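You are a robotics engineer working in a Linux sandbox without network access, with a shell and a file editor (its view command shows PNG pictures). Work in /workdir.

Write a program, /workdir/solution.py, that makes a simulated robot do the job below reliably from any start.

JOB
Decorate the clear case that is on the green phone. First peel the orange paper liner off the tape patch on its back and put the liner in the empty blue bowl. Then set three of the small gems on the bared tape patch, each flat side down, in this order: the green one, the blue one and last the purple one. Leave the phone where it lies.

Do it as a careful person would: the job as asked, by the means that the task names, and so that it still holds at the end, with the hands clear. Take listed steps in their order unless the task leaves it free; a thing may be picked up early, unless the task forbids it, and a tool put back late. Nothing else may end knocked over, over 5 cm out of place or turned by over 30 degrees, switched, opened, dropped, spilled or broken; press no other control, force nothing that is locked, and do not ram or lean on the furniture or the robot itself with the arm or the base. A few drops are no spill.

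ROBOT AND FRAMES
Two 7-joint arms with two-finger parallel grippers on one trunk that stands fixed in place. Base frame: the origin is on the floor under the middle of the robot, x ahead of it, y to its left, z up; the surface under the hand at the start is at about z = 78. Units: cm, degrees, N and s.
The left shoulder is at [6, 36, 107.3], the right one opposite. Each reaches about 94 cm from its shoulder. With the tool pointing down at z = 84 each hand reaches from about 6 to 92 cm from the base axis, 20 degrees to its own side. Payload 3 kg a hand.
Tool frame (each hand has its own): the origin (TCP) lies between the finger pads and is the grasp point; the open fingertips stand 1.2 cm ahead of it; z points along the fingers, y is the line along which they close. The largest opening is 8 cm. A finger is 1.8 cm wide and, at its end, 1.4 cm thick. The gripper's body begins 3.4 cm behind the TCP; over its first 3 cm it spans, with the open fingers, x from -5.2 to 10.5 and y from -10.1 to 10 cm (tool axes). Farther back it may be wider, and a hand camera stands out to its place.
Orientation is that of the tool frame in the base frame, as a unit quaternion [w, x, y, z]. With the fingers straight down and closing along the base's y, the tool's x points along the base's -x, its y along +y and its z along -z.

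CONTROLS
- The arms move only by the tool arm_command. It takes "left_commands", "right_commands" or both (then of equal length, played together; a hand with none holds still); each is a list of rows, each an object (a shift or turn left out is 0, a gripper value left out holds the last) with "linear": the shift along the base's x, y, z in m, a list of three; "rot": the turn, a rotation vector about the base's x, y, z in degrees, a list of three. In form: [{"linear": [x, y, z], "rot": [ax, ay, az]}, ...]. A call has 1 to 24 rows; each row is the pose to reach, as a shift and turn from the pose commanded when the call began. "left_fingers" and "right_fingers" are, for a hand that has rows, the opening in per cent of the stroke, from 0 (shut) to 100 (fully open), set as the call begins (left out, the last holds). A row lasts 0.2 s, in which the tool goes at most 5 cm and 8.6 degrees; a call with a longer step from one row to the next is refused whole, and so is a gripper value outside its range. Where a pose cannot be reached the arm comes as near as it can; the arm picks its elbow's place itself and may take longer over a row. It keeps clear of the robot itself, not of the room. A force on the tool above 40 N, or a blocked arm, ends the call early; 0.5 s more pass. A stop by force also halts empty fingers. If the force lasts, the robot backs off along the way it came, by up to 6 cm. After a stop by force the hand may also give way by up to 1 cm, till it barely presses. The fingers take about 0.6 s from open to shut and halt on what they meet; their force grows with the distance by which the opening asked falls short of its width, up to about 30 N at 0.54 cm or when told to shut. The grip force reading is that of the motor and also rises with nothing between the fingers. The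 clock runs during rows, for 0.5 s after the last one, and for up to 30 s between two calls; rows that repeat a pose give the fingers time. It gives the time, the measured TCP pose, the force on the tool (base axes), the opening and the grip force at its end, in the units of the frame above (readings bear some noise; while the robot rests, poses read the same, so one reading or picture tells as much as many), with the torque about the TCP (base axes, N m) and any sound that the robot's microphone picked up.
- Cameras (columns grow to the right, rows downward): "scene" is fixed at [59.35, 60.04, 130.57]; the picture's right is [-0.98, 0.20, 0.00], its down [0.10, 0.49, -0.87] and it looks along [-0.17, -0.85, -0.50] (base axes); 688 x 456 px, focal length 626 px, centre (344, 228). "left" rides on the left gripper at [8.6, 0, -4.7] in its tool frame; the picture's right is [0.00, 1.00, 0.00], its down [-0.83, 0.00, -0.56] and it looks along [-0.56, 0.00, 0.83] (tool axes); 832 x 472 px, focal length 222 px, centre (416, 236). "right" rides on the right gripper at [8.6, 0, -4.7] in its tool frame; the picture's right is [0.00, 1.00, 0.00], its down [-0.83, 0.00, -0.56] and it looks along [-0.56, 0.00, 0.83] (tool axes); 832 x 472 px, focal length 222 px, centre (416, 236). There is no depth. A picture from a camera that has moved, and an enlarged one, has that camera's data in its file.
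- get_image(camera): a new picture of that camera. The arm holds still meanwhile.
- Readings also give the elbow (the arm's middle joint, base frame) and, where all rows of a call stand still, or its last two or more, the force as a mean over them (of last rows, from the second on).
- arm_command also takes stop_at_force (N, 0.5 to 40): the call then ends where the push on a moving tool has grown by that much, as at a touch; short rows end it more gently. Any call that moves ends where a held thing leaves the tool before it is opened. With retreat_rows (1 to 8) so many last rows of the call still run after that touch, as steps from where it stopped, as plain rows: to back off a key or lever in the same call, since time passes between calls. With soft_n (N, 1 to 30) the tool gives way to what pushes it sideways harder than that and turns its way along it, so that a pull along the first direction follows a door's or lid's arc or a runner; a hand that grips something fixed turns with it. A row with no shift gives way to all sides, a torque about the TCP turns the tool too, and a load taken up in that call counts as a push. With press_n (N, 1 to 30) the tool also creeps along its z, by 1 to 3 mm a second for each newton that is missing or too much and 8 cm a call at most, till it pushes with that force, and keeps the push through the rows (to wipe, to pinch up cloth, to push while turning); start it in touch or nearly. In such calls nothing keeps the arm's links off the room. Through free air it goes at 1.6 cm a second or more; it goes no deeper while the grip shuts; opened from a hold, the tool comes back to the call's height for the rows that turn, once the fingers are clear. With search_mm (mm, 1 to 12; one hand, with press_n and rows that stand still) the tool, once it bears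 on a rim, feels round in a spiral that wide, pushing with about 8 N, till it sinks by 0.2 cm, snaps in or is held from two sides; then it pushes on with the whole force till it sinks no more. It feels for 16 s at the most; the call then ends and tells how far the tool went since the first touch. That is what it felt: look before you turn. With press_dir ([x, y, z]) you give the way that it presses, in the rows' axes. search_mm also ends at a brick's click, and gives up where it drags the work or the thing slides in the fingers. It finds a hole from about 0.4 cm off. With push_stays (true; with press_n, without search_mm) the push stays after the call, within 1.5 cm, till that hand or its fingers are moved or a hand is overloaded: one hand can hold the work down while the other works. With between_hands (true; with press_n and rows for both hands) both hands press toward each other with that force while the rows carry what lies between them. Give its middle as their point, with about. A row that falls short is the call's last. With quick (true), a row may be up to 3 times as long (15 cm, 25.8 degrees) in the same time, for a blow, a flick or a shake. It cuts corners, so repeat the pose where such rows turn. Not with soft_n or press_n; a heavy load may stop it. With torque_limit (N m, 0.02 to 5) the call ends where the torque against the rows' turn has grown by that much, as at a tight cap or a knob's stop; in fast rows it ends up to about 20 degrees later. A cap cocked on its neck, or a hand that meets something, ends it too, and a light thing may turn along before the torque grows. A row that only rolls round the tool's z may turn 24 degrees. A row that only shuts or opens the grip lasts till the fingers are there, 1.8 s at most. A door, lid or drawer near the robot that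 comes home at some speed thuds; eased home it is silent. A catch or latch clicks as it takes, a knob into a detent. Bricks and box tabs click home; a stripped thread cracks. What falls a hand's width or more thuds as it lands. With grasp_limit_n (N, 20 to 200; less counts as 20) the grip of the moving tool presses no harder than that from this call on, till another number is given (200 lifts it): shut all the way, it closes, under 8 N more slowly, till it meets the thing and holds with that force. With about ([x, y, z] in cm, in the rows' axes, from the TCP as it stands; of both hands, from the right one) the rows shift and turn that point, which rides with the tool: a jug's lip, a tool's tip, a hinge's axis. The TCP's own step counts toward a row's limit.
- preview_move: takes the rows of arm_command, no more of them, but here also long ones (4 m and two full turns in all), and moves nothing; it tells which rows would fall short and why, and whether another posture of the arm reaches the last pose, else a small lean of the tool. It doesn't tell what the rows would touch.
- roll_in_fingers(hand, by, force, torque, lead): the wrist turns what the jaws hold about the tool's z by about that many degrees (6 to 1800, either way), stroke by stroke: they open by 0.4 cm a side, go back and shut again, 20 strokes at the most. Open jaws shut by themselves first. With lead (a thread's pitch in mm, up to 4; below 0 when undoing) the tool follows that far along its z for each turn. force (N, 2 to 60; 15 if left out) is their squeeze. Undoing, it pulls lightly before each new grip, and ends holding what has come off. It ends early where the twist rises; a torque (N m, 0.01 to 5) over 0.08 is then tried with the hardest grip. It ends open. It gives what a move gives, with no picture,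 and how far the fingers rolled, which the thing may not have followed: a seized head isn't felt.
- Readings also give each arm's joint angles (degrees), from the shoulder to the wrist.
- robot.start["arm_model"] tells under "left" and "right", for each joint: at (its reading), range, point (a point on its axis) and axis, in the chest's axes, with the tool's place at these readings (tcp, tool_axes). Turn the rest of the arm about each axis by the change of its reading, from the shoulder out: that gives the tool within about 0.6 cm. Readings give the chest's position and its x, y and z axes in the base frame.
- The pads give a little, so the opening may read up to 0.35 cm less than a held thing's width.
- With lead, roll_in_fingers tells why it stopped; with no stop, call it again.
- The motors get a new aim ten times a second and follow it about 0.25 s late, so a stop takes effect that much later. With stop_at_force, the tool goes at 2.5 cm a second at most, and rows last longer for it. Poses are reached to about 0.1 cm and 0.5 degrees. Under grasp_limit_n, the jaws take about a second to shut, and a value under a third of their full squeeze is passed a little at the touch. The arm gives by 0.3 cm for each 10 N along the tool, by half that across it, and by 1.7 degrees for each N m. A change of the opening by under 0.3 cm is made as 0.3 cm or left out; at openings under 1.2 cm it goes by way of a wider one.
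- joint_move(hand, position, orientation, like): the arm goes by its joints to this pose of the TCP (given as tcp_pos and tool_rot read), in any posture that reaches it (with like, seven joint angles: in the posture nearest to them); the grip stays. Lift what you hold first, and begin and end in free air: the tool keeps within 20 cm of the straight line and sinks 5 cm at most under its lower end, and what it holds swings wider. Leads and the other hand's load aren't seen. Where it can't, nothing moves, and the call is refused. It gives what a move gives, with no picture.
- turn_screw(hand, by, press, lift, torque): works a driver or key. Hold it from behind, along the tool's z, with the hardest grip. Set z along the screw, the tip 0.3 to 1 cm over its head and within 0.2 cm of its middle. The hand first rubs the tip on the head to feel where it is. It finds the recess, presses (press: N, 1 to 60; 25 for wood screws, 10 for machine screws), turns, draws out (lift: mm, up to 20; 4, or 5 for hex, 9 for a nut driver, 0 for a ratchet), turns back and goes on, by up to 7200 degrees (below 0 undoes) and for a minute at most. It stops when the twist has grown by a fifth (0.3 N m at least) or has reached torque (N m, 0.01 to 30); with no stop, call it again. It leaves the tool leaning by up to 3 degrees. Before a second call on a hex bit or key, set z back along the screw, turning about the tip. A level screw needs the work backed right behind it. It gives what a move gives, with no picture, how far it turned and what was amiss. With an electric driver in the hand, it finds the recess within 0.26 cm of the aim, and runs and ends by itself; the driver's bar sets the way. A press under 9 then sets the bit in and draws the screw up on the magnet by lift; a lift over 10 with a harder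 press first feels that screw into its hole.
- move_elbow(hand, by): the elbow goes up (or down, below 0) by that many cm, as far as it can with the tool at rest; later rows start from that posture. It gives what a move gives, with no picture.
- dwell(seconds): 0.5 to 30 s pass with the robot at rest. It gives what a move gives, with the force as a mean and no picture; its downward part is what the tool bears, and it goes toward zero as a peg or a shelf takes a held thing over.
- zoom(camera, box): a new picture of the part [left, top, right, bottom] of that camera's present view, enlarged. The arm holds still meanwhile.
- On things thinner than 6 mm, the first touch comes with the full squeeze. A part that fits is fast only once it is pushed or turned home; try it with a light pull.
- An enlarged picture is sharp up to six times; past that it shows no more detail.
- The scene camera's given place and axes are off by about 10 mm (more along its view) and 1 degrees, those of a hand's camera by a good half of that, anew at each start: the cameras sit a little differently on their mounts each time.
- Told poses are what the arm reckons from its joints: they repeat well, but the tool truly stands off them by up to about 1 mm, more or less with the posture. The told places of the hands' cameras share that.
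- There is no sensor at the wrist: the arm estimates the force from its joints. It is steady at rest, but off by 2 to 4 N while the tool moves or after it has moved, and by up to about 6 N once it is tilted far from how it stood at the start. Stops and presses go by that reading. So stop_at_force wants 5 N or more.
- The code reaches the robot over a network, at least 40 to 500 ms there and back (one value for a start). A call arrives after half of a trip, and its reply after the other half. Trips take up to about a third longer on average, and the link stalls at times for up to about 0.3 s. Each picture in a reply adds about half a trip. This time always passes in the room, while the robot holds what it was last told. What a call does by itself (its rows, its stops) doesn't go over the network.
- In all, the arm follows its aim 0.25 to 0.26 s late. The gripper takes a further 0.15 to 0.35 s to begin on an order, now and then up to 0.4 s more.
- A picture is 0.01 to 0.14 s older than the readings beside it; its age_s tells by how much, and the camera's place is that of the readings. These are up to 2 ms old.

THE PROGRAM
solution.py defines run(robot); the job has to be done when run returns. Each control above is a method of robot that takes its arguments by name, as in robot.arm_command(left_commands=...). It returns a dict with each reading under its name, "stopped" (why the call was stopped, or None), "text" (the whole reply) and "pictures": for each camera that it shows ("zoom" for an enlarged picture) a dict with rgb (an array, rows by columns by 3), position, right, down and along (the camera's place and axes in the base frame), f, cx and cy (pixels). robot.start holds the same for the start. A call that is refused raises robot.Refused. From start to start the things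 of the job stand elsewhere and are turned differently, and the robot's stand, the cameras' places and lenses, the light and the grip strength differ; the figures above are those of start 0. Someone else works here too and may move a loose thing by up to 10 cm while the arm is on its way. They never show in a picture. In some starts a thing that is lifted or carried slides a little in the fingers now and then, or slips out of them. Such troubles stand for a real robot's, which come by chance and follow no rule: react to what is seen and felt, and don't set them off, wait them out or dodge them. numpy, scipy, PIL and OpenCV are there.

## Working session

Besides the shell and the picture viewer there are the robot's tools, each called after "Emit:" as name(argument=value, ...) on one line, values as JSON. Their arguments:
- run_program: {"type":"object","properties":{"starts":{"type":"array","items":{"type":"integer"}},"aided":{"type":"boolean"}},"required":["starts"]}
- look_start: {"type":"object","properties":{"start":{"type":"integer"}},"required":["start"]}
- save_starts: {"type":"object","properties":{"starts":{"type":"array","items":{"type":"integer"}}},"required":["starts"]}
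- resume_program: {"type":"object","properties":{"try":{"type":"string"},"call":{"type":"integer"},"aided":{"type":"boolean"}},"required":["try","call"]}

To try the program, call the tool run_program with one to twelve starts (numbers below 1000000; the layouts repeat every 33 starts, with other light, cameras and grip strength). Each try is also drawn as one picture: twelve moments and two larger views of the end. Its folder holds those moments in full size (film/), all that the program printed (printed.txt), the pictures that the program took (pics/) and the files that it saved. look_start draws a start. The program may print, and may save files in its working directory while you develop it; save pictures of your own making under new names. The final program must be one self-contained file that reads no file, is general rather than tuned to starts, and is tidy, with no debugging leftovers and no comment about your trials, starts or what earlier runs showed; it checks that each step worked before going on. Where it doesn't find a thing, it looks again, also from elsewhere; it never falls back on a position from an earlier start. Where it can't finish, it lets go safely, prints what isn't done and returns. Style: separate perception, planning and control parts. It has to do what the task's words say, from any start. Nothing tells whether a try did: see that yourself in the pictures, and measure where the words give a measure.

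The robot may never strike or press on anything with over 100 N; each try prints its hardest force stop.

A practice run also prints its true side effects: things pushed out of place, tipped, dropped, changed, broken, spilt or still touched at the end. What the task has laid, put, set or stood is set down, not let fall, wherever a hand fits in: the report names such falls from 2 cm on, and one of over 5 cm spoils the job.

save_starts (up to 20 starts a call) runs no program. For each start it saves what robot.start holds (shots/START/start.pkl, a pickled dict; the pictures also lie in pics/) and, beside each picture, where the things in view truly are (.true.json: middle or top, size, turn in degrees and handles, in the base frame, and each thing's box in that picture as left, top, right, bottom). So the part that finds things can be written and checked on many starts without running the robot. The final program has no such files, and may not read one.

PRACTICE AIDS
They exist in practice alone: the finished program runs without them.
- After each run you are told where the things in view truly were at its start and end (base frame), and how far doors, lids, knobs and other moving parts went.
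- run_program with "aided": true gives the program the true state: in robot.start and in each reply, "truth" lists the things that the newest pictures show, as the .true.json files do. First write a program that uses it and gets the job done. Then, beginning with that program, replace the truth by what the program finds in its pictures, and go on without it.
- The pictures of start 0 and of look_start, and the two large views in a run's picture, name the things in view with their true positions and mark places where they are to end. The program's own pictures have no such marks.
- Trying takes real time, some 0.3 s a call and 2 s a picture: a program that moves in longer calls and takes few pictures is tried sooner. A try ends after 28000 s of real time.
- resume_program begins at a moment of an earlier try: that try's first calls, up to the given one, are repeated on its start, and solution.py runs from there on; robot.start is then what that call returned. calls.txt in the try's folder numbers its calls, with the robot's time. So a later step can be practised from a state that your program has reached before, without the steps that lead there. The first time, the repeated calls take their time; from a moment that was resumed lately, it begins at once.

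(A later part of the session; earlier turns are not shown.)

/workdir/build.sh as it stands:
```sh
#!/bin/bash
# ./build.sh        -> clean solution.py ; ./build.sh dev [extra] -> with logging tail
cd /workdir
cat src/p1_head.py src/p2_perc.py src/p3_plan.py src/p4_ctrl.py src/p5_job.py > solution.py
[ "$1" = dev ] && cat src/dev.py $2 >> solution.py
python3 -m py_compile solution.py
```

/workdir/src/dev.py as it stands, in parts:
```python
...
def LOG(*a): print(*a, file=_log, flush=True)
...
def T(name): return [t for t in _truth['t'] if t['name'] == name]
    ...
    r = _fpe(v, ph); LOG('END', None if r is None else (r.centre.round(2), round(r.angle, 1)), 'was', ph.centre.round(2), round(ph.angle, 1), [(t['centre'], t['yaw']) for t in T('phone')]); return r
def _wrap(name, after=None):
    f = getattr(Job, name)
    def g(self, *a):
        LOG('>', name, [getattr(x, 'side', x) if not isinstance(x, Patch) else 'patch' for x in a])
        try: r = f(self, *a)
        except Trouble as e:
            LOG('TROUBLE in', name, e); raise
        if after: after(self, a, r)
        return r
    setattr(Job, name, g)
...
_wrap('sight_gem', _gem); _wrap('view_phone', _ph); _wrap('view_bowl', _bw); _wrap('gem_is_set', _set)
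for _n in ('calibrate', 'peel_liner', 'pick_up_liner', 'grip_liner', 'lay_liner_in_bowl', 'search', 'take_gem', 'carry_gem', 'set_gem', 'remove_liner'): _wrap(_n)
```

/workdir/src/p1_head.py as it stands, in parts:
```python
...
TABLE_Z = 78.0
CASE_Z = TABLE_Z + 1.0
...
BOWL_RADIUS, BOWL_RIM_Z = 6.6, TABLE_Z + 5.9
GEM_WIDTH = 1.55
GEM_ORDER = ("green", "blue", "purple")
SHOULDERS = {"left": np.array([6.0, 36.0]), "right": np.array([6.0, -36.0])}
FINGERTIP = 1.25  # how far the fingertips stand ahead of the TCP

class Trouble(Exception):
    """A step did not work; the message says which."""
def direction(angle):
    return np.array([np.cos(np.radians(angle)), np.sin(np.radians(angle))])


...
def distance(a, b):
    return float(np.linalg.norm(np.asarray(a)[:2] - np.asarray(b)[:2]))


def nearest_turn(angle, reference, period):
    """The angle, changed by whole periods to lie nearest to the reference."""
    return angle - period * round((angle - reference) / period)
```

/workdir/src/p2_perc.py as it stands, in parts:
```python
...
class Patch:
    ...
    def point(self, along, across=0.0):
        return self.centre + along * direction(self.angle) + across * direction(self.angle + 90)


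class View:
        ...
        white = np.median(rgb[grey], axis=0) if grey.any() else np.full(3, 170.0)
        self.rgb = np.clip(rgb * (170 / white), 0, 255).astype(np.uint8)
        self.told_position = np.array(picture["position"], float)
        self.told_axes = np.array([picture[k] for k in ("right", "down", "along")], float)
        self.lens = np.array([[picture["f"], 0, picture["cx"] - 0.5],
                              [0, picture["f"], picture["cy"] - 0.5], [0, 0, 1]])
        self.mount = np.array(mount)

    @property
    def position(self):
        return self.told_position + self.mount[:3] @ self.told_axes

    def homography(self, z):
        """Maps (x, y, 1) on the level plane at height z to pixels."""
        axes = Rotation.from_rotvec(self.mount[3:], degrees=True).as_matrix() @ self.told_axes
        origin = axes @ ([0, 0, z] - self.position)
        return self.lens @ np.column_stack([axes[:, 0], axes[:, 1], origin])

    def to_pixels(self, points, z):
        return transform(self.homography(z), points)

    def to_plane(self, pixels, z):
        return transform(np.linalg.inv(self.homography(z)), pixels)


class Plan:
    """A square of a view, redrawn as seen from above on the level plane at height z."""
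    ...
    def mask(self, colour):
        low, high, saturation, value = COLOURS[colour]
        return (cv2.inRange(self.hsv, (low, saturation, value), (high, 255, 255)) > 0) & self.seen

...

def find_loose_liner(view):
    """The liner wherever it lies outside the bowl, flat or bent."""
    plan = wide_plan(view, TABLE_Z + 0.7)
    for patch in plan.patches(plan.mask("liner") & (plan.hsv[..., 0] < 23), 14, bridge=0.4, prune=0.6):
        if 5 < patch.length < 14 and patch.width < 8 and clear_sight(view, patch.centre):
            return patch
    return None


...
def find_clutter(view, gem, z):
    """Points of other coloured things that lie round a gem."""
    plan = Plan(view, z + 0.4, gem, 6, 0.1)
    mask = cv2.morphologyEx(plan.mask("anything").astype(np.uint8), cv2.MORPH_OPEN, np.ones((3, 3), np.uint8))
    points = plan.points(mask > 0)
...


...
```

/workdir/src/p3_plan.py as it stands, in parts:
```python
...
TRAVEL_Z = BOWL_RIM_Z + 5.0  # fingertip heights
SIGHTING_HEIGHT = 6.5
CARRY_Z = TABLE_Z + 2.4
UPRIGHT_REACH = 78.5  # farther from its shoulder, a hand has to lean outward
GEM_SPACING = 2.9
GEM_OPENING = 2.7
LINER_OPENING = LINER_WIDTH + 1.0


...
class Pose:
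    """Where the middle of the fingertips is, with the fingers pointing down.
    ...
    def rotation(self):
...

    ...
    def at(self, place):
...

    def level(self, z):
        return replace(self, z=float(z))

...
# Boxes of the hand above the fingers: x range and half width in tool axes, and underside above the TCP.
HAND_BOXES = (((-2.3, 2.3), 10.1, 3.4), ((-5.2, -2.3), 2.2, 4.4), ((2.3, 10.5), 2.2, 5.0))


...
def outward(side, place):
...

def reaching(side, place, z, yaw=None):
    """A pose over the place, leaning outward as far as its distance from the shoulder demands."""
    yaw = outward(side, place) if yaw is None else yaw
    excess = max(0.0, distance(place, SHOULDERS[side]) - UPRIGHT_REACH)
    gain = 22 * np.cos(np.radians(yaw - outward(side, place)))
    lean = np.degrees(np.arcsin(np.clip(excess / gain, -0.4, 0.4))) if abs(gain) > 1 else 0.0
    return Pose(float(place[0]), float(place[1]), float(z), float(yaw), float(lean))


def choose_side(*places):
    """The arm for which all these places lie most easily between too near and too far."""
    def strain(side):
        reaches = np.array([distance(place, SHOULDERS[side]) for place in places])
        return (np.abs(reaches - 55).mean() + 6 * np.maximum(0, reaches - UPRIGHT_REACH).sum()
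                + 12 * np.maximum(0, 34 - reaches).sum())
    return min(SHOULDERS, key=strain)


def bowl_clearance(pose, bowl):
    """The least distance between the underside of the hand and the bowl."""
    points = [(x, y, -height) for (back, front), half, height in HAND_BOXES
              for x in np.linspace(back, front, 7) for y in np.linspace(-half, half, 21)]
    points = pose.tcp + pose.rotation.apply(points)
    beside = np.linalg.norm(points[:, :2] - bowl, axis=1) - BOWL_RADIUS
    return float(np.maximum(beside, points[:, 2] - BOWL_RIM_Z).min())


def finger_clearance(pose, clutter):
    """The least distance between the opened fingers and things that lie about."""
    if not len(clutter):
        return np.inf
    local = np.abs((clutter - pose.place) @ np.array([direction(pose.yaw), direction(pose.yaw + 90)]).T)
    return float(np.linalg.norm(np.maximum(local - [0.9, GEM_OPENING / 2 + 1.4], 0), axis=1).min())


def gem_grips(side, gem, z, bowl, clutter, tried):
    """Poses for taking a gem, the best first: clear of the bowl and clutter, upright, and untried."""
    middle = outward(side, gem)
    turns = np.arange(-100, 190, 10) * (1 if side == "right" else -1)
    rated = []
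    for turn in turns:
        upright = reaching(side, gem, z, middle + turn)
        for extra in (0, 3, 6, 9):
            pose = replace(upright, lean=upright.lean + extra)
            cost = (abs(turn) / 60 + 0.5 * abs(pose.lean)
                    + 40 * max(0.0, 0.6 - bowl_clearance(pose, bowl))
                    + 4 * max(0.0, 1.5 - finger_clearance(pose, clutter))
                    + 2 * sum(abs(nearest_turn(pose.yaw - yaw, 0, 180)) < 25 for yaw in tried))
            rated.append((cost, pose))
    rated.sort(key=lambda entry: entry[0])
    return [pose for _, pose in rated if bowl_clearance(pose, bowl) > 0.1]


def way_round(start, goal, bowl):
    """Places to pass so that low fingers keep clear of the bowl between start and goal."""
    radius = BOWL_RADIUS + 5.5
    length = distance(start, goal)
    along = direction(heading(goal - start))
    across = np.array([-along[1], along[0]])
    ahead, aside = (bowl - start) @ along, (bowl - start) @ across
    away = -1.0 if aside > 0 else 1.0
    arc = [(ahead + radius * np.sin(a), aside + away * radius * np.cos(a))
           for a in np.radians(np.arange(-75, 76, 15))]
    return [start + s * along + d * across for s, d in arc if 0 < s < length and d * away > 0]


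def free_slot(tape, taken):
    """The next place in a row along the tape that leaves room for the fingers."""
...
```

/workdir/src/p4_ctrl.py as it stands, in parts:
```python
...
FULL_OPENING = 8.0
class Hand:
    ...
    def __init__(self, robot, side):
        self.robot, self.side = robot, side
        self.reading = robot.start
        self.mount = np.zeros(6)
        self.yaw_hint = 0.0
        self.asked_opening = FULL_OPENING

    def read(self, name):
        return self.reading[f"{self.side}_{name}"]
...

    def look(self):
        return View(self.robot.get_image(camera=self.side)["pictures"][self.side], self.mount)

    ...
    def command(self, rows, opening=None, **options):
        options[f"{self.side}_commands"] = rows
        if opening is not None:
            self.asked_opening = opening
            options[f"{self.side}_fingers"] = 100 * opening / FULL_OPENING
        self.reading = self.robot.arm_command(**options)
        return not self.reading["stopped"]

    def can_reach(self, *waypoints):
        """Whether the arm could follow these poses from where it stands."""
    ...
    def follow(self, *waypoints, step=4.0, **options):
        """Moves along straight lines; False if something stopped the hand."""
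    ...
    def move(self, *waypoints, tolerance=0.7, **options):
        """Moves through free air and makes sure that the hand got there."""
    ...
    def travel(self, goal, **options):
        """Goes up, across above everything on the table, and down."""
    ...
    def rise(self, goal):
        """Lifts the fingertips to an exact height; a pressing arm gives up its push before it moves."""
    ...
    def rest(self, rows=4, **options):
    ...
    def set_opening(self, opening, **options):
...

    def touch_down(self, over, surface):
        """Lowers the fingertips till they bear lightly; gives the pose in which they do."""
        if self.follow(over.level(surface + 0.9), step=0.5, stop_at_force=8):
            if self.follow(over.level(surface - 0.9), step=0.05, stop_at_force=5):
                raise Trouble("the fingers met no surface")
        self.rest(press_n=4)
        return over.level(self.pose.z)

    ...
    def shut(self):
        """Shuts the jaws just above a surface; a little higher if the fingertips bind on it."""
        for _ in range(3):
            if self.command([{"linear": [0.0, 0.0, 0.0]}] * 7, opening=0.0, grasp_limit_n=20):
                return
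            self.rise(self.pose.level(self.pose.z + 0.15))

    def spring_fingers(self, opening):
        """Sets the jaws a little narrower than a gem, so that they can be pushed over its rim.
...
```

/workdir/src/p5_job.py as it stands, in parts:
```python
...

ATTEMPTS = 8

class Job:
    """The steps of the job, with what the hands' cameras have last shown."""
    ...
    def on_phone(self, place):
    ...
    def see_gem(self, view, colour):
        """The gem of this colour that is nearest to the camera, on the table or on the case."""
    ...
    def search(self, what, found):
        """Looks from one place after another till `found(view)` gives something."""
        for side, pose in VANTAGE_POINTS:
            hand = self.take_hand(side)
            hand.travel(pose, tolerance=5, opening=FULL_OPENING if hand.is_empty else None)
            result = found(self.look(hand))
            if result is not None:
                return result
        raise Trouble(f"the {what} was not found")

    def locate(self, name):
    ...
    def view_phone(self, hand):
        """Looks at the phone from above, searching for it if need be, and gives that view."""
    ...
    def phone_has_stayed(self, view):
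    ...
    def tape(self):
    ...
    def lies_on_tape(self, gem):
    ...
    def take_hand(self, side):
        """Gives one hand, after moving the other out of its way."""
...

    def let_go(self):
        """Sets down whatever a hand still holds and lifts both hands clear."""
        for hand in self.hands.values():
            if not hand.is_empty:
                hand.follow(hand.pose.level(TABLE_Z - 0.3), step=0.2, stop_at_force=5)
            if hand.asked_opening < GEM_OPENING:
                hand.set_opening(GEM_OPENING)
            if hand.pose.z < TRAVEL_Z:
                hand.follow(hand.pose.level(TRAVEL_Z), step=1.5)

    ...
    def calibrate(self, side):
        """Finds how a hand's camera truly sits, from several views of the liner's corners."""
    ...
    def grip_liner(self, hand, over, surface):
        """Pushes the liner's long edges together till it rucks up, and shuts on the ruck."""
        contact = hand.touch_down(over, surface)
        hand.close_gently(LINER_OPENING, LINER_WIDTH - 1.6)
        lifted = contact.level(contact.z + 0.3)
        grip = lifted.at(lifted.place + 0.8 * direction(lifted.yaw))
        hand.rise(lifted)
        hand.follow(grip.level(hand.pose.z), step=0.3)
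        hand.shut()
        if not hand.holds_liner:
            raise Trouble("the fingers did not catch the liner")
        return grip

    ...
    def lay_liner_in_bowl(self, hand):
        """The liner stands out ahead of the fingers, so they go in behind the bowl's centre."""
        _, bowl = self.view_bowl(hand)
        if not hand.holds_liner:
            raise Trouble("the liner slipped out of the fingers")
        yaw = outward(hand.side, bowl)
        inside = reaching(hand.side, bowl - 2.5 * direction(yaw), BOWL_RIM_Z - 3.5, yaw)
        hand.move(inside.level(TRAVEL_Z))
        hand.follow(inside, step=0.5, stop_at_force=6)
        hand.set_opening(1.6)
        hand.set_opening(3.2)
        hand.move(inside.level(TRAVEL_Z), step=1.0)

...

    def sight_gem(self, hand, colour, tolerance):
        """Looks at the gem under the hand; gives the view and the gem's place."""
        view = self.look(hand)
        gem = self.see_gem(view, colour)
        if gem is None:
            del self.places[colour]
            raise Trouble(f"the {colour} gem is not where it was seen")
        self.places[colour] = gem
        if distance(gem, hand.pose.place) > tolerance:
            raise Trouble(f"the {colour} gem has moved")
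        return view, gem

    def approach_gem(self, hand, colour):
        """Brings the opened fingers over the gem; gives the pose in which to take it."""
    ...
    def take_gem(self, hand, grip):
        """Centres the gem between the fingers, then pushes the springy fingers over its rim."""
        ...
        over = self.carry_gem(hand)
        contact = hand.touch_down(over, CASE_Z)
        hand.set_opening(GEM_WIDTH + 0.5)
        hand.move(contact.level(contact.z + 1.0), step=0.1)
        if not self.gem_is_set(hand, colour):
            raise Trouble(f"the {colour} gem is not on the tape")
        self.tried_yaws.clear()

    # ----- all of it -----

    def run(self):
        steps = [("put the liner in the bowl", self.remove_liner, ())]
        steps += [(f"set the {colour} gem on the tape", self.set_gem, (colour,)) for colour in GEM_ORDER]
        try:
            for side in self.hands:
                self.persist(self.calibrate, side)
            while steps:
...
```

```bash
cd /workdir && python3 - <<'EOF'
def sub(path, old, new, count=1):
    s=open(path).read()
    assert old in s, (path, old[:60])
    open(path,'w').write(s.replace(old,new,count))
C='src/p4_ctrl.py'
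sub(C,'''            self.asked_opening = opening
''','''            self.asked_opening = opening
            options["grasp_limit_n"] = 20 if opening == 0 else 200  # a limit makes other openings inexact
''')
sub(C,'opening=0.0, grasp_limit_n=20)','opening=0.0)')
EOF
cat > tmp/x.py <<'EOF'

def run(robot):
    job = Job(robot)
    job.calibrate('right')
    hand = job.hands['right']
    job.locate('bowl'); job.locate('green')
    job.take_hand('right')
    hand.set_opening(0.0, rows=7)
    for lean, off in ((9, .45), (16, .45), (16, .6), (22, .55), (22, .7), (16, .3), (-9, -.45), (0, .45), (30, .65)):
        try:
            job.tried_yaws.clear()
            for k in range(3):
                try: g = job.approach_gem(hand, 'green'); break
                except Trouble: pass
            g = replace(g, lean=lean).at(g.place + off * direction(g.yaw))
            hand.move(g.level(82))
            job.take_gem(hand, g)
            hand.move(g.level(80.4).at(g.place + [3, 0]), g.level(80.4), step=2)
            hand.look(); t = min(T('flat-back gem'), key=lambda t: distance(t['centre'], g.place))
            LOG('RES', lean, off, 'held', hand.read('finger_gap'), hand.read('grasp_force'), t['centre'], t['tilt'])
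            c = hand.touch_down(g, TABLE_Z)
            hand.set_opening(2.05)
            hand.move(c.level(c.z + 1), step=0.1)
        except Trouble as e:
            LOG('RES', lean, off, e, hand.read('finger_gap'), hand.read('grasp_force')); job.let_go()
EOF
./build.sh dev tmp/x.py
```

```text
(no output)
```

Emit:
run_program(starts=[4,14,27], aided=true)

```text
start 4: the program ran to its end; ended at 454 s after 283 calls; force stops 0; side effects: none; picture: runs/029_start4/film.png
truly, at the start (base frame, cm): orange tape liner middle [63.6, -0.1, 79.0], its own corners [[58.1, 2.1, 79.0], [58.5, -3.0, 79.0], [69.0, -2.2, 79.0], [68.6, 2.9, 79.0]], 100% lying open; soaking bowl middle [32.6, -28.6, 81.0], turned 129.0 degrees; flat-back gem middle [69.8, -16.1, 78.2], turned -142.0 degrees; taped case back top [63.7, 0.0, 79.0], turned -86.0 degrees; flat-back gem middle [51.7, 18.1, 78.2], turned -60.0 degrees; flat-back gem middle [51.1, 1.6, 78.2], turned 74.0 degrees; water bead pouch middle [64.7, 11.4, 78.6]; denim phone case middle [67.0, -33.5, 78.9], turned -89.0 degrees; clear phone case middle [64.9, 0.1, 78.5], turned -86.0 degrees; phone middle [64.9, 0.1, 78.5], turned -86.0 degrees; spoon middle [55.5, 36.0, 78.9], turned -82.0 degrees; yellow backdrop board middle [66.5, -38.5, 78.2], turned -91.0 degrees; denim pocket middle [62.2, -46.1, 78.6], its own corners [[58.0, -42.6, 78.5], [57.3, -48.6, 78.5], [62.2, -49.8, 78.8], [63.1, -42.6, 78.7]], 77% lying open; bead bowl middle [69.0, 36.0, 80.8], turned -90.0 degrees; brass jeans button middle [72.0, -46.5, 78.6], turned -90.0 degrees; rubber hand roller middle [85.1, -2.1, 78.8], turned -86.0 degrees
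truly, at the end (base frame, cm): orange tape liner middle [63.6, -0.1, 79.0], its own corners [[58.1, 2.1, 79.0], [58.5, -3.0, 79.0], [69.0, -2.2, 79.0], [68.6, 2.9, 79.0]], 100% lying open; soaking bowl middle [32.6, -28.6, 81.0], turned 129.0 degrees; flat-back gem middle [70.3, -15.5, 78.2], turned -139.0 degrees; taped case back top [63.7, 0.0, 79.0], turned -86.0 degrees; flat-back gem middle [51.7, 18.1, 78.2], turned -60.0 degrees; flat-back gem middle [51.1, 1.6, 78.2], turned 74.0 degrees; phone volume up key middle [69.0, -3.3, 78.5], slid to -0.0 (shut 0.0, open 0.0); phone volume down key middle [67.6, -3.5, 78.5], slid to -0.0 (shut 0.0, open 0.0); clear phone case middle [64.9, 0.1, 78.5], turned -86.0 degrees; phone middle [64.9, 0.1, 78.5], turned -86.0 degrees; rubber roll middle [85.5, -8.5, 79.3], turned to 0.0 degrees (shut 0.0, open 360.0); flat-back gem middle [87.1, -18.1, 78.6], turned -39.0 degrees; denim phone case middle [67.0, -33.5, 78.9], turned -89.0 degrees; gem dish middle [88.5, -20.0, 78.7], turned -90.0 degrees; flat-back gem middle [88.5, -22.3, 78.6], turned -90.0 degrees; rubber hand roller middle [85.1, -2.1, 78.8], turned -86.0 degrees
truly, parts that move: kitchen scale tare button slides from 0 (shut) to 2 (open) mm: -0 at the start, -0 to -0 on the way, -0 at the end; rubber roll turns from 0 (shut) to 360 (open) degrees: 0 at the start, 0 to 0 on the way, 0 at the end; loaded glue stick slides from 0 (shut) to 46 (open) mm: 0 at the start, 0 to 0 on the way, 0 at the end; glue gun trigger slides from 0 (shut) to 11 (open) mm: -0 at the start, -0 to -0 on the way, -0 at the end; phone volume up key slides from 0 (shut) to 0 (open) mm: -0 at the start, -0 to -0 on the way, -0 at the end; phone volume down key slides from 0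 (shut) to 0 (open) mm: -0 at the start, -0 to -0 on the way, -0 at the end; volume down key cover slides from 0 (shut) to 1 (open) mm: -0 at the start, -0 to -0 on the way, -0 at the end; volume up key cover slides from 0 (shut) to 1 (open) mm: -0 at the start, -0 to -0 on the way, -0 at the end

start 14: the program ran to its end; ended at 448 s after 276 calls; force stops 0; side effects: none; picture: runs/029_start14/film.png
truly, at the start (base frame, cm): orange tape liner middle [58.6, 4.9, 79.0], its own corners [[53.1, 7.1, 79.0], [53.5, 2.0, 79.0], [64.0, 2.8, 79.0], [63.6, 7.9, 79.0]], 100% lying open; soaking bowl middle [38.9, 11.2, 81.0], turned -68.0 degrees; flat-back gem middle [62.4, -10.2, 78.2], turned 16.0 degrees; taped case back top [58.7, 5.0, 79.0], turned -86.0 degrees; flat-back gem middle [24.5, 19.8, 78.2], turned -154.0 degrees; flat-back gem middle [42.0, 0.0, 78.2], turned -71.0 degrees; bead bowl middle [64.0, 41.0, 80.8], turned -90.0 degrees; spoon middle [50.5, 41.0, 78.9], turned -82.0 degrees; water bead pouch middle [59.7, 16.4, 78.6]; denim phone case middle [62.0, -28.5, 78.9], turned -89.0 degrees; dry beads jar lid middle [81.0, 44.0, 83.0], turned -90.0 degrees; dry beads jar middle [81.0, 44.0, 80.6], turned -90.0 degrees; charging pad middle [83.0, 28.5, 78.4], turned -90.0 degrees; yellow backdrop board middle [61.5, -33.5, 78.2], turned -91.0 degrees; clear phone case middle [59.9, 5.1, 78.5], turned -86.0 degrees; phone middle [59.9, 5.1, 78.5], turned -86.0 degrees
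truly, at the end (base frame, cm): orange tape liner middle [58.6, 4.9, 79.0], its own corners [[53.1, 7.1, 79.0], [53.5, 2.0, 79.0], [64.0, 2.8, 79.0], [63.6, 7.9, 79.0]], 100% lying open; soaking bowl middle [38.9, 11.2, 81.0], turned -68.0 degrees; flat-back gem middle [63.1, -10.1, 78.2], turned 25.0 degrees; taped case back top [58.7, 5.0, 79.0], turned -86.0 degrees; flat-back gem middle [24.5, 19.8, 78.2], turned -154.0 degrees; flat-back gem middle [42.0, 0.0, 78.2], turned -71.0 degrees; clear phone case middle [59.9, 5.1, 78.5], turned -86.0 degrees; phone middle [59.9, 5.1, 78.5], turned -86.0 degrees; denim phone case middle [62.0, -28.5, 78.9], turned -89.0 degrees; rubber roll middle [80.5, -3.5, 79.3], turned to 0.0 degrees (shut 0.0, open 360.0); flat-back gem middle [82.1, -13.1, 78.6], turned -39.0 degrees; gem dish middle [83.5, -15.0, 78.7], turned -90.0 degrees; flat-back gem middle [83.5, -17.3, 78.6], turned -90.0 degrees; rubber hand roller middle [80.1, 2.9, 78.8], turned -86.0 degrees; yellow backdrop board middle [61.5, -33.5, 78.2], turned -91.0 degrees; spoon middle [50.5, 41.0, 78.9], turned -82.0 degrees
truly, parts that move: kitchen scale tare button slides from 0 (shut) to 2 (open) mm: -0 at the start, -0 to -0 on the way, -0 at the end; rubber roll turns from 0 (shut) to 360 (open) degrees: 0 at the start, 0 to 0 on the way, 0 at the end; phone volume down key slides from 0 (shut) to 0 (open) mm: -0 at the start, -0 to -0 on the way, -0 at the end; glue gun switch slides from 0 (shut) to 8 (open) mm: -0 at the start, -0 to -0 on the way, -0 at the end; glue gun trigger slides from 0 (shut) to 11 (open) mm: -0 at the start, -0 to -0 on the way, -0 at the end; phone volume up key slides from 0 (shut) to 0 (open) mm: -0 at the start, -0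 to -0 on the way, -0 at the end

start 27: the program ran to its end; ended at 556 s after 286 calls; force stops 0; side effects: none; picture: runs/029_start27/film.png
truly, at the start (base frame, cm): orange tape liner middle [63.6, 4.9, 79.0], its own corners [[58.2, 7.1, 79.0], [58.5, 2.0, 79.0], [69.0, 2.8, 79.0], [68.6, 7.9, 79.0]], 100% lying open; soaking bowl middle [34.6, -1.3, 81.0], turned 85.0 degrees; flat-back gem middle [56.7, -3.6, 78.2], turned 16.0 degrees; taped case back top [63.7, 5.0, 79.0], turned -86.0 degrees; flat-back gem middle [49.9, 25.8, 78.2], turned -71.0 degrees; flat-back gem middle [28.8, 9.0, 78.2], turned -123.0 degrees; denim phone case middle [67.0, -28.5, 78.9], turned -89.0 degrees; yellow backdrop board middle [66.5, -33.5, 78.2], turned -91.0 degrees; spoon middle [55.5, 41.0, 78.9], turned -82.0 degrees; bead bowl middle [69.0, 41.0, 80.8], turned -90.0 degrees; clear phone case middle [64.9, 5.1, 78.5], turned -86.0 degrees; phone middle [64.9, 5.1, 78.5], turned -86.0 degrees; denim pocket middle [62.2, -41.2, 78.6], its own corners [[58.0, -37.6, 78.5], [57.3, -43.6, 78.5], [62.2, -44.8, 78.8], [63.1, -37.6, 78.7]], 77% lying open; brass jeans button middle [72.0, -41.5, 78.6], turned -90.0 degrees; flat-back gem middle [87.1, -13.2, 78.6], turned -39.0 degrees; flat-back gem middle [88.5, -17.3, 78.6], turned -90.0 degrees
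truly, at the end (base frame, cm): orange tape liner middle [63.6, 4.9, 79.0], its own corners [[58.2, 7.1, 79.0], [58.5, 2.0, 79.0], [69.0, 2.8, 79.0], [68.6, 7.9, 79.0]], 100% lying open; soaking bowl middle [34.6, -1.3, 81.0], turned 85.0 degrees; flat-back gem middle [56.7, -3.3, 78.2], turned 19.0 degrees; taped case back top [63.7, 5.0, 79.0], turned -86.0 degrees; flat-back gem middle [49.9, 25.8, 78.2], turned -71.0 degrees; flat-back gem middle [28.8, 9.0, 78.2], turned -123.0 degrees; clear phone case middle [64.9, 5.1, 78.5], turned -86.0 degrees; phone middle [64.9, 5.1, 78.5], turned -86.0 degrees; water bead pouch middle [64.7, 16.4, 78.6]; spoon middle [55.5, 41.0, 78.9], turned -82.0 degrees; denim phone case middle [67.0, -28.5, 78.9], turned -89.0 degrees; rubber roll middle [85.5, -3.5, 79.3], turned to 0.0 degrees (shut 0.0, open 360.0); rubber hand roller middle [85.1, 2.9, 78.8], turned -86.0 degrees; yellow backdrop board middle [66.5, -33.5, 78.2], turned -91.0 degrees; flat-back gem middle [87.1, -13.2, 78.6], turned -39.0 degrees; bead bowl middle [69.0, 41.0, 80.8], turned -90.0 degrees
truly, parts that move: rubber roll turns from 0 (shut) to 360 (open) degrees: 0 at the start, 0 to 0 on the way, 0 at the end; phone volume down key slides from 0 (shut) to 0 (open) mm: -0 at the start, -0 to -0 on the way, -0 at the end; volume down key cover slides from 0 (shut) to 1 (open) mm: -0 at the start, -0 to -0 on the way, -0 at the end; phone volume up key slides from 0 (shut) to 0 (open) mm: -0 at the start, -0 to -0 on the way, -0 at the end; loaded glue stick slides from 0 (shut) to 46 (open) mm: 0 at the start, 0 to 0 on the way, 0 at the end; glue gun trigger slides from 0 (shut) to 11 (open) mm: -0 at the start, -0 to -0 on the way, -0 at the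 end; kitchen scale tare button slides from 0 (shut) to 2 (open) mm: -0 at the start, -0 to -0 on the way, -0 at the end; glue gun switch slides from 0 (shut) to 8 (open) mm: -0 at the start, -0 to -0 on the way, -0 at the end
```

```bash
cd /workdir && for d in runs/029*; do echo $d; grep -E "^RES|40 N" $d/log.txt | cut -c1-150;  grep -E "op1.42" $d/log.txt | sed -E 's/.*gap ([0-9.]+).*/\1/' | tr '\n' ' '; grep ^GEM $d/log.txt | sed 's/.*tilt//' | tr -d '\n'; echo; done
```

```text
runs/029_start14
RES 9 0.45 held 1.46 1.2 [62.5, -10.2, 80.6] 1
RES 16 0.45 the fingers did not hold the gem 1.39 0.5
RES 16 0.6 held 1.45 1.3 [62.7, -10.2, 80.5] 0
RES 22 0.55 the fingers did not hold the gem 1.67 0.0
RES 22 0.7 held 1.46 2.0 [63.0, -10.1, 80.4] 0
RES 16 0.3 the fingers did not hold the gem 1.39 0.1
RES -9 -0.45 held 1.46 2.5 [63.1, -10.2, 80.6] 0
RES 0 0.45 held 1.46 3.1 [63.1, -10.2, 80.7] 1
RES 30 0.65 the fingers did not hold the gem 1.38 0.1
1.43 1.38 1.42 1.37 1.43 1.37 1.37 1.42 1.39 1.38  0 0 0 0 0 0 0 0 0 0 0 0 0 0 0 0 0 0
runs/029_start27
RES 9 0.45 held 1.47 1.8 [56.7, -3.7, 80.5] 0
RES 16 0.45 held 1.43 0.5 [56.8, -3.5, 80.4] 0
RES 16 0.6 held 1.45 2.4 [56.9, -3.5, 80.5] 0
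RES 22 0.55 the fingers did not hold the gem 1.47 0.4
RES 22 0.7 held 1.49 1.1 [56.8, -3.4, 80.4] 0
RES 16 0.3 held 1.43 0.8 [56.7, -3.4, 80.6] 1
RES -9 -0.45 held 1.47 2.4 [56.6, -3.4, 80.6] 0
RES 0 0.45 held 1.47 2.8 [56.5, -3.5, 80.7] 1
RES 30 0.65 the fingers did not hold the gem 1.41 0.0
1.39 1.41 1.36 1.36 1.43 1.45 1.41 1.41 1.39 1.41  0 0 0 0 0 0 0 0 0 0 0 0 0 0 0 0 0 0
runs/029_start4
RES 9 0.45 held 1.49 0.9 [69.8, -16.1, 80.5] 0
RES 16 0.45 held 1.42 1.8 [69.9, -16.0, 80.4] 1
RES 16 0.6 held 1.45 1.5 [69.8, -15.9, 80.4] 0
RES 22 0.55 the fingers did not hold the gem 1.45 0.3
RES 22 0.7 held 1.42 2.3 [70.2, -15.7, 80.4] 1
RES 16 0.3 the fingers did not hold the gem 1.42 0.0
RES -9 -0.45 held 1.49 1.2 [70.2, -15.7, 80.5] 0
RES 0 0.45 held 1.45 2.2 [70.1, -15.5, 80.6] 1
RES 30 0.65 the fingers did not hold the gem 1.45 0.1
1.49 1.39 1.42 1.42 1.39 1.39 1.42 1.42 1.39 1.45  0 0 0 0 0 0 0 0 0 0 0 0 0 0 0 0 0 0
```

```bash
cd /workdir
python3 - <<'EOF'
def sub(path, old, new, count=1):
    s=open(path).read()
    assert old in s, (path, old[:60])
    open(path,'w').write(s.replace(old,new,count))
def between(path, a, b, new):
    s=open(path).read(); i=s.index(a); j=s.index(b,i)
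    open(path,'w').write(s[:i]+new+s[j:])
L='src/p3_plan.py'
sub(L,'UPRIGHT_REACH = 78.5  # farther from its shoulder, a hand has to lean outward\n','''UPRIGHT_REACH = 78.5  # farther from its shoulder, a hand has to lean outward
WRIST_REACH = 70.4
WRIST_BEHIND, WRIST_ASIDE = 22.0, 8.8  # from the fingertips, along and across the fingers
MOST_LEAN = 24
''')
sub(L,'HAND_BOXES = (((-2.3, 2.3), 10.1, 3.4), ((-5.2, -2.3), 2.2, 4.4), ((2.3, 10.5), 2.2, 5.0))',
'''HAND_BOXES = (((-2.3, 2.3), 10.1, 3.4), ((-5.2, -2.3), 2.2, 4.4),
              ((2.3, 7.0), 2.2, 5.4), ((7.0, 10.6), 2.2, 4.6))''')
between(L,'def reaching(','def choose_side','''def overreach(side, pose):
    """How much farther from its shoulder the wrist would have to go than it can."""
    fingers = pose.rotation.apply([0, 0, 1])
    offset = np.array([pose.x, pose.y, pose.z]) - WRIST_BEHIND * fingers - [*SHOULDERS[side], SHOULDER_Z]
    along = offset @ fingers
    return float(np.hypot(np.linalg.norm(offset - along * fingers) - WRIST_ASIDE, along)) - WRIST_REACH


def reaching(side, place, z, yaw=None, lean=0.0):
    """A pose over the place that leans outward, beyond `lean`, as far as the arm's length demands."""
    yaw = outward(side, place) if yaw is None else yaw
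    pose = Pose(float(place[0]), float(place[1]), float(z), float(yaw), float(lean))
    way = np.sign(np.cos(np.radians(yaw - outward(side, place)))) or 1.0
    while overreach(side, pose) > 0 and way * pose.lean < MOST_LEAN:
        pose = replace(pose, lean=pose.lean + way)
    return pose


def around_gem(pose, gem):
    """The pose that has the gem between the fingertips: at their lower edge, if they lean."""
    return pose.at(gem + 0.75 * np.tanh(pose.lean / 11) * direction(pose.yaw))


''')
between(L,'def bowl_clearance(','def finger_clearance','''def bowl_clearance(pose, bowl):
    """The least distance between the underside of the hand and the bowl's rim."""
    points = [(x, y, -height) for (back, front), half, height in HAND_BOXES
              for x in np.linspace(back, front, 15) for y in np.linspace(-half, half, 21)]
    points = pose.tcp + pose.rotation.apply(points)
    beside = np.abs(np.linalg.norm(points[:, :2] - bowl, axis=1) - BOWL_RADIUS)
    return float(np.maximum(beside - 0.3, points[:, 2] - BOWL_RIM_Z).min())


''')
between(L,'def gem_grips(','def way_round','''def gem_grips(side, gem, z, bowl, clutter, tried):
    """Poses for taking a gem, the best first: clear of the bowl and clutter, upright, and untried."""
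    rated = []
    for turn in np.arange(-100, 200, 10) * (1 if side == "right" else -1):
        for lean in (0, 5, 10, 15, 20):
            pose = around_gem(reaching(side, gem, z, outward(side, gem) + turn, lean), gem)
            clearance = bowl_clearance(pose, bowl)
            if clearance > 0.15 and overreach(side, pose) < 1.2:
                cost = (abs(turn) / 60 + 0.3 * abs(pose.lean) + 20 * max(0.0, 0.6 - clearance)
                        + 5 * max(0.0, overreach(side, pose))
                        + 4 * max(0.0, 1.5 - finger_clearance(pose, clutter))
                        + sum(abs(nearest_turn(pose.yaw - yaw, 0, 180)) < 25 for yaw in tried))
                rated.append((cost, pose))
    return [pose for _, pose in sorted(rated, key=lambda entry: entry[0])]


''')
sub('src/p1_head.py','FINGERTIP =','SHOULDER_Z = 107.3\nFINGERTIP =')
sub('src/p2_perc.py','''def find_loose_liner''','''def gem_shows_at(view, colour, place, z):
    """Whether there is a gem of this colour at the place, as between a hand's fingertips."""
    plan = Plan(view, z + 0.25, place, 0.8, 0.04)
    return plan.mask(colour).mean() > 0.15


def find_loose_liner''')

C='src/p4_ctrl.py'
between(C,'    @property\n    def holds_gem','    def look','''    @property
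    def feels_gem(self):
        return self.read("grasp_force") > 1.0 and self.read("finger_gap") < GEM_WIDTH + 0.2

    @property
    def feels_liner(self):
        return self.asked_opening == 0 and self.read("finger_gap") > 0.07

''')
sub(C,'''        self.asked_opening = FULL_OPENING
''','''        self.asked_opening = FULL_OPENING
        self.load = None
''')
sub(C,'''    def touch_down(''','''    def release(self, opening):
        self.set_opening(opening)
        self.load = None

    def touch_down(''')

J='src/p5_job.py'
sub(J,'ATTEMPTS = 8','ATTEMPTS = 10')
sub(J,'opening=FULL_OPENING if hand.is_empty else None','opening=None if hand.load else FULL_OPENING')
sub(J,'''            if not hand.is_empty:
''','''            if hand.load:
''')
sub(J,'''                hand.set_opening(GEM_OPENING)
''','''                hand.release(GEM_OPENING)
''')
sub(J,'''    def let_go(self):''','''    def check_load(self, hand, name):
        """Makes sure that the liner, or the gem of that colour, is in the fingers."""
        if name == "liner":
            held = hand.feels_liner
        else:
            held = hand.feels_gem or gem_shows_at(hand.look(), name, hand.pose.place, hand.pose.z)
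        had, hand.load = hand.load, name if held else None
        if not held:
            thing = name if name == "liner" else f"{name} gem"
            raise Trouble(f"the {thing} slipped out of the fingers" if had else f"the fingers missed the {thing}")

    def let_go(self):''')
sub(J,'''        if not hand.holds_liner:
            raise Trouble("the fingers did not catch the liner")
''','''        self.check_load(hand, "liner")
''')
sub(J,'''        if not hand.holds_liner:
            raise Trouble("the liner slipped out of the fingers")
''','''        self.check_load(hand, "liner")
''',2)
sub(J,'''        hand.set_opening(1.6)
''','''        hand.release(1.6)
''')
between(J,'    def sight_gem','    # ----- all of it','''    def sight_gem(self, hand, colour):
        """Looks at the gem under the hand; gives the view and the gem's place."""
        view = self.look(hand)
        gem = self.see_gem(view, colour)
        if gem is None:
            del self.places[colour]
            raise Trouble(f"the {colour} gem is not where it was seen")
        self.places[colour] = gem
        return view, gem

    def approach_gem(self, hand, colour):
        """Brings the opened fingers over the gem; gives the pose in which to take it."""
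        hand.travel(reaching(hand.side, self.places[colour], TABLE_Z + 13), opening=GEM_OPENING, tolerance=4)
        view, gem = self.sight_gem(hand, colour)
        if distance(gem, hand.pose.place) > 5:
            raise Trouble(f"the {colour} gem has moved")
        surface = CASE_Z if self.on_phone(gem) else TABLE_Z
        clutter = find_clutter(view, gem, surface)
        grips = gem_grips(hand.side, gem, surface, self.places["bowl"], clutter, self.tried_yaws)
        grip = next((g for g in grips[:25] if hand.can_reach(g.level(TRAVEL_Z), g)), None)
        if grip is None:
            raise Trouble(f"the {colour} gem cannot be reached")
        hand.move(grip.level(TRAVEL_Z), grip.level(surface + SIGHTING_HEIGHT))
        _, place = self.sight_gem(hand, colour)
        if distance(place, gem) > 1:
            raise Trouble(f"the {colour} gem has moved")
        return around_gem(grip, place)

    def take_gem(self, hand, colour, grip):
        """Centres the gem between the fingers, then pushes the springy fingers over its rim."""
        hand.move(grip.level(grip.z + 2))
        contact = hand.touch_down(grip, grip.z)
        self.tried_yaws.append(grip.yaw)
        if contact.z > grip.z + 0.33 + np.sin(np.radians(abs(grip.lean))):
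            raise Trouble("the fingers came down on something beside the gem")
        for opening in (GEM_WIDTH + 0.8, GEM_WIDTH + 0.45, GEM_WIDTH + 0.1, GEM_WIDTH + 0.5):
            hand.set_opening(opening)
        hand.rise(contact.level(contact.z + 0.65))
        hand.spring_fingers(GEM_WIDTH - 0.13 - 0.02 * min(len(self.tried_yaws) - 1, 3))
        hand.move(contact.level(contact.z + 0.4), step=0.1)
        hand.follow(contact.level(contact.z - 0.25), step=0.04)
        hand.rest(rows=2)
        hand.move(contact.level(max(CARRY_Z, contact.z + 1.4)), step=0.3)
        self.check_load(hand, colour)

    def carry_gem(self, hand, colour, lean):
        """Carries the gem low over the table to its place above the tape; gives that pose."""
        here = hand.pose
        entry = reaching(hand.side, self.tape.point(-GEM_SPACING), CARRY_Z, self.tape.angle, lean)
        detour = [here.at(place) for place in way_round(here.place, entry.place, self.places["bowl"])]
        hand.move(*detour, entry, step=2.0)
        self.check_load(hand, colour)
        if not self.phone_has_stayed(hand.look()):
            self.view_phone(hand)
        slot = free_slot(self.tape, self.on_tape.values())
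        gripped = around_gem(replace(entry, yaw=self.tape.angle, lean=lean), slot)
        over = reaching(hand.side, gripped.place, CARRY_Z, gripped.yaw, lean)
        hand.move(over, step=2.0)
        self.check_load(hand, colour)
        return over

    def gem_is_set(self, hand, colour):
        """Looks at the tape and notes where the gems lie on it."""
        view = self.view_phone(hand)
        gems = {name: self.see_gem(view, name) for name in GEM_ORDER}
        self.on_tape = {name: gem for name, gem in gems.items() if gem is not None and self.lies_on_tape(gem)}
        return colour in self.on_tape

    def set_gem(self, colour):
        self.locate("bowl")
        gem = self.locate(colour)
        hand = self.take_hand(choose_side(gem, free_slot(self.tape, self.on_tape.values())))
        if self.on_phone(gem) and self.gem_is_set(hand, colour):
            return
        grip = self.approach_gem(hand, colour)
        self.take_gem(hand, colour, grip)
        contact = hand.touch_down(self.carry_gem(hand, colour, grip.lean), CASE_Z)
        hand.release(GEM_WIDTH + 0.5)
        hand.move(contact.level(contact.z + 1.0), step=0.1)
        if not self.gem_is_set(hand, colour):
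            raise Trouble(f"the {colour} gem is not on the tape")
        self.tried_yaws.clear()

''')
sub('src/dev.py',"'set_gem', 'remove_liner')","'set_gem', 'remove_liner', 'check_load')")
sub('src/dev.py',"def _wrap(name","""_gsa = gem_shows_at
def gem_shows_at(v, c, p, z):
    r = _gsa(v, c, p, z); LOG('SHOWS', r, round(Plan(v, z + 0.25, p, 0.8, 0.04).mask(c).mean(), 2), [t['centre'] for t in T('flat-back gem') if distance(t['centre'], p) < 6]); return r
def _wrap(name""")
EOF
./build.sh && python3 - <<'EOF'
import sys,time; sys.path.insert(0,'/workdir')
from solution import *
for side,g,b in (('right',(86,-8.8),(40,-7)),('right',(34.4,6.6),(36.2,-4.7)),('right',(28.8,9),(34.6,-1.3)),('right',(42,0),(38.9,11.2)),('right',(39.6,1.8),(41.3,-10.8)),('left',(39.6,1.8),(41.3,-10.8)),('right',(79.7,-3.1),(38.9,14.8)),('right',(36,4),(36.2,-4.7))):
    t=time.time(); G=gem_grips(side,np.array(g),78,np.array(b),np.zeros((0,2)),[])
    print(side,g,len(G),[(round(p.yaw),p.lean,round(bowl_clearance(p,np.array(b)),2)) for p in G[:4]],round(time.time()-t,2))
EOF
./build.sh dev
```

```text
right (86, -8.8) 75 [(19, 20.0, 27.9), (9, 20.0, 27.67), (29, 20.0, 28.58), (-1, 20.0, 27.88)] 0.14
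right (34.4, 6.6) 11 [(96, 0.0, 0.75), (106, 0.0, 0.62), (-44, 15.0, 0.53), (246, 15.0, 0.65)] 0.08
right (28.8, 9) 11 [(123, 0.0, 0.66), (113, 0.0, 0.41), (-27, 15.0, 0.74), (-37, 15.0, 0.74)] 0.08
right (42, 0) 25 [(75, 15.0, 0.69), (85, 15.0, 0.74), (95, 15.0, 0.8), (105, 15.0, 0.85)] 0.08
right (39.6, 1.8) 15 [(238, 0.0, 0.57), (-42, 5.0, 0.54), (-42, 10.0, 0.75), (-42, 0.0, 0.44)] 0.08
left (39.6, 1.8) 45 [(-86, 0.0, 0.59), (-46, 5.0, 0.59), (-76, 5.0, 0.72), (-76, 0.0, 0.52)] 0.09
right (79.7, -3.1) 140 [(24, np.float64(6.0), 28.92), (24, np.float64(6.0), 28.92), (14, np.float64(6.0), 28.12), (14, np.float64(6.0), 28.12)] 0.12
right (36, 4) 0 [] 0.08
```

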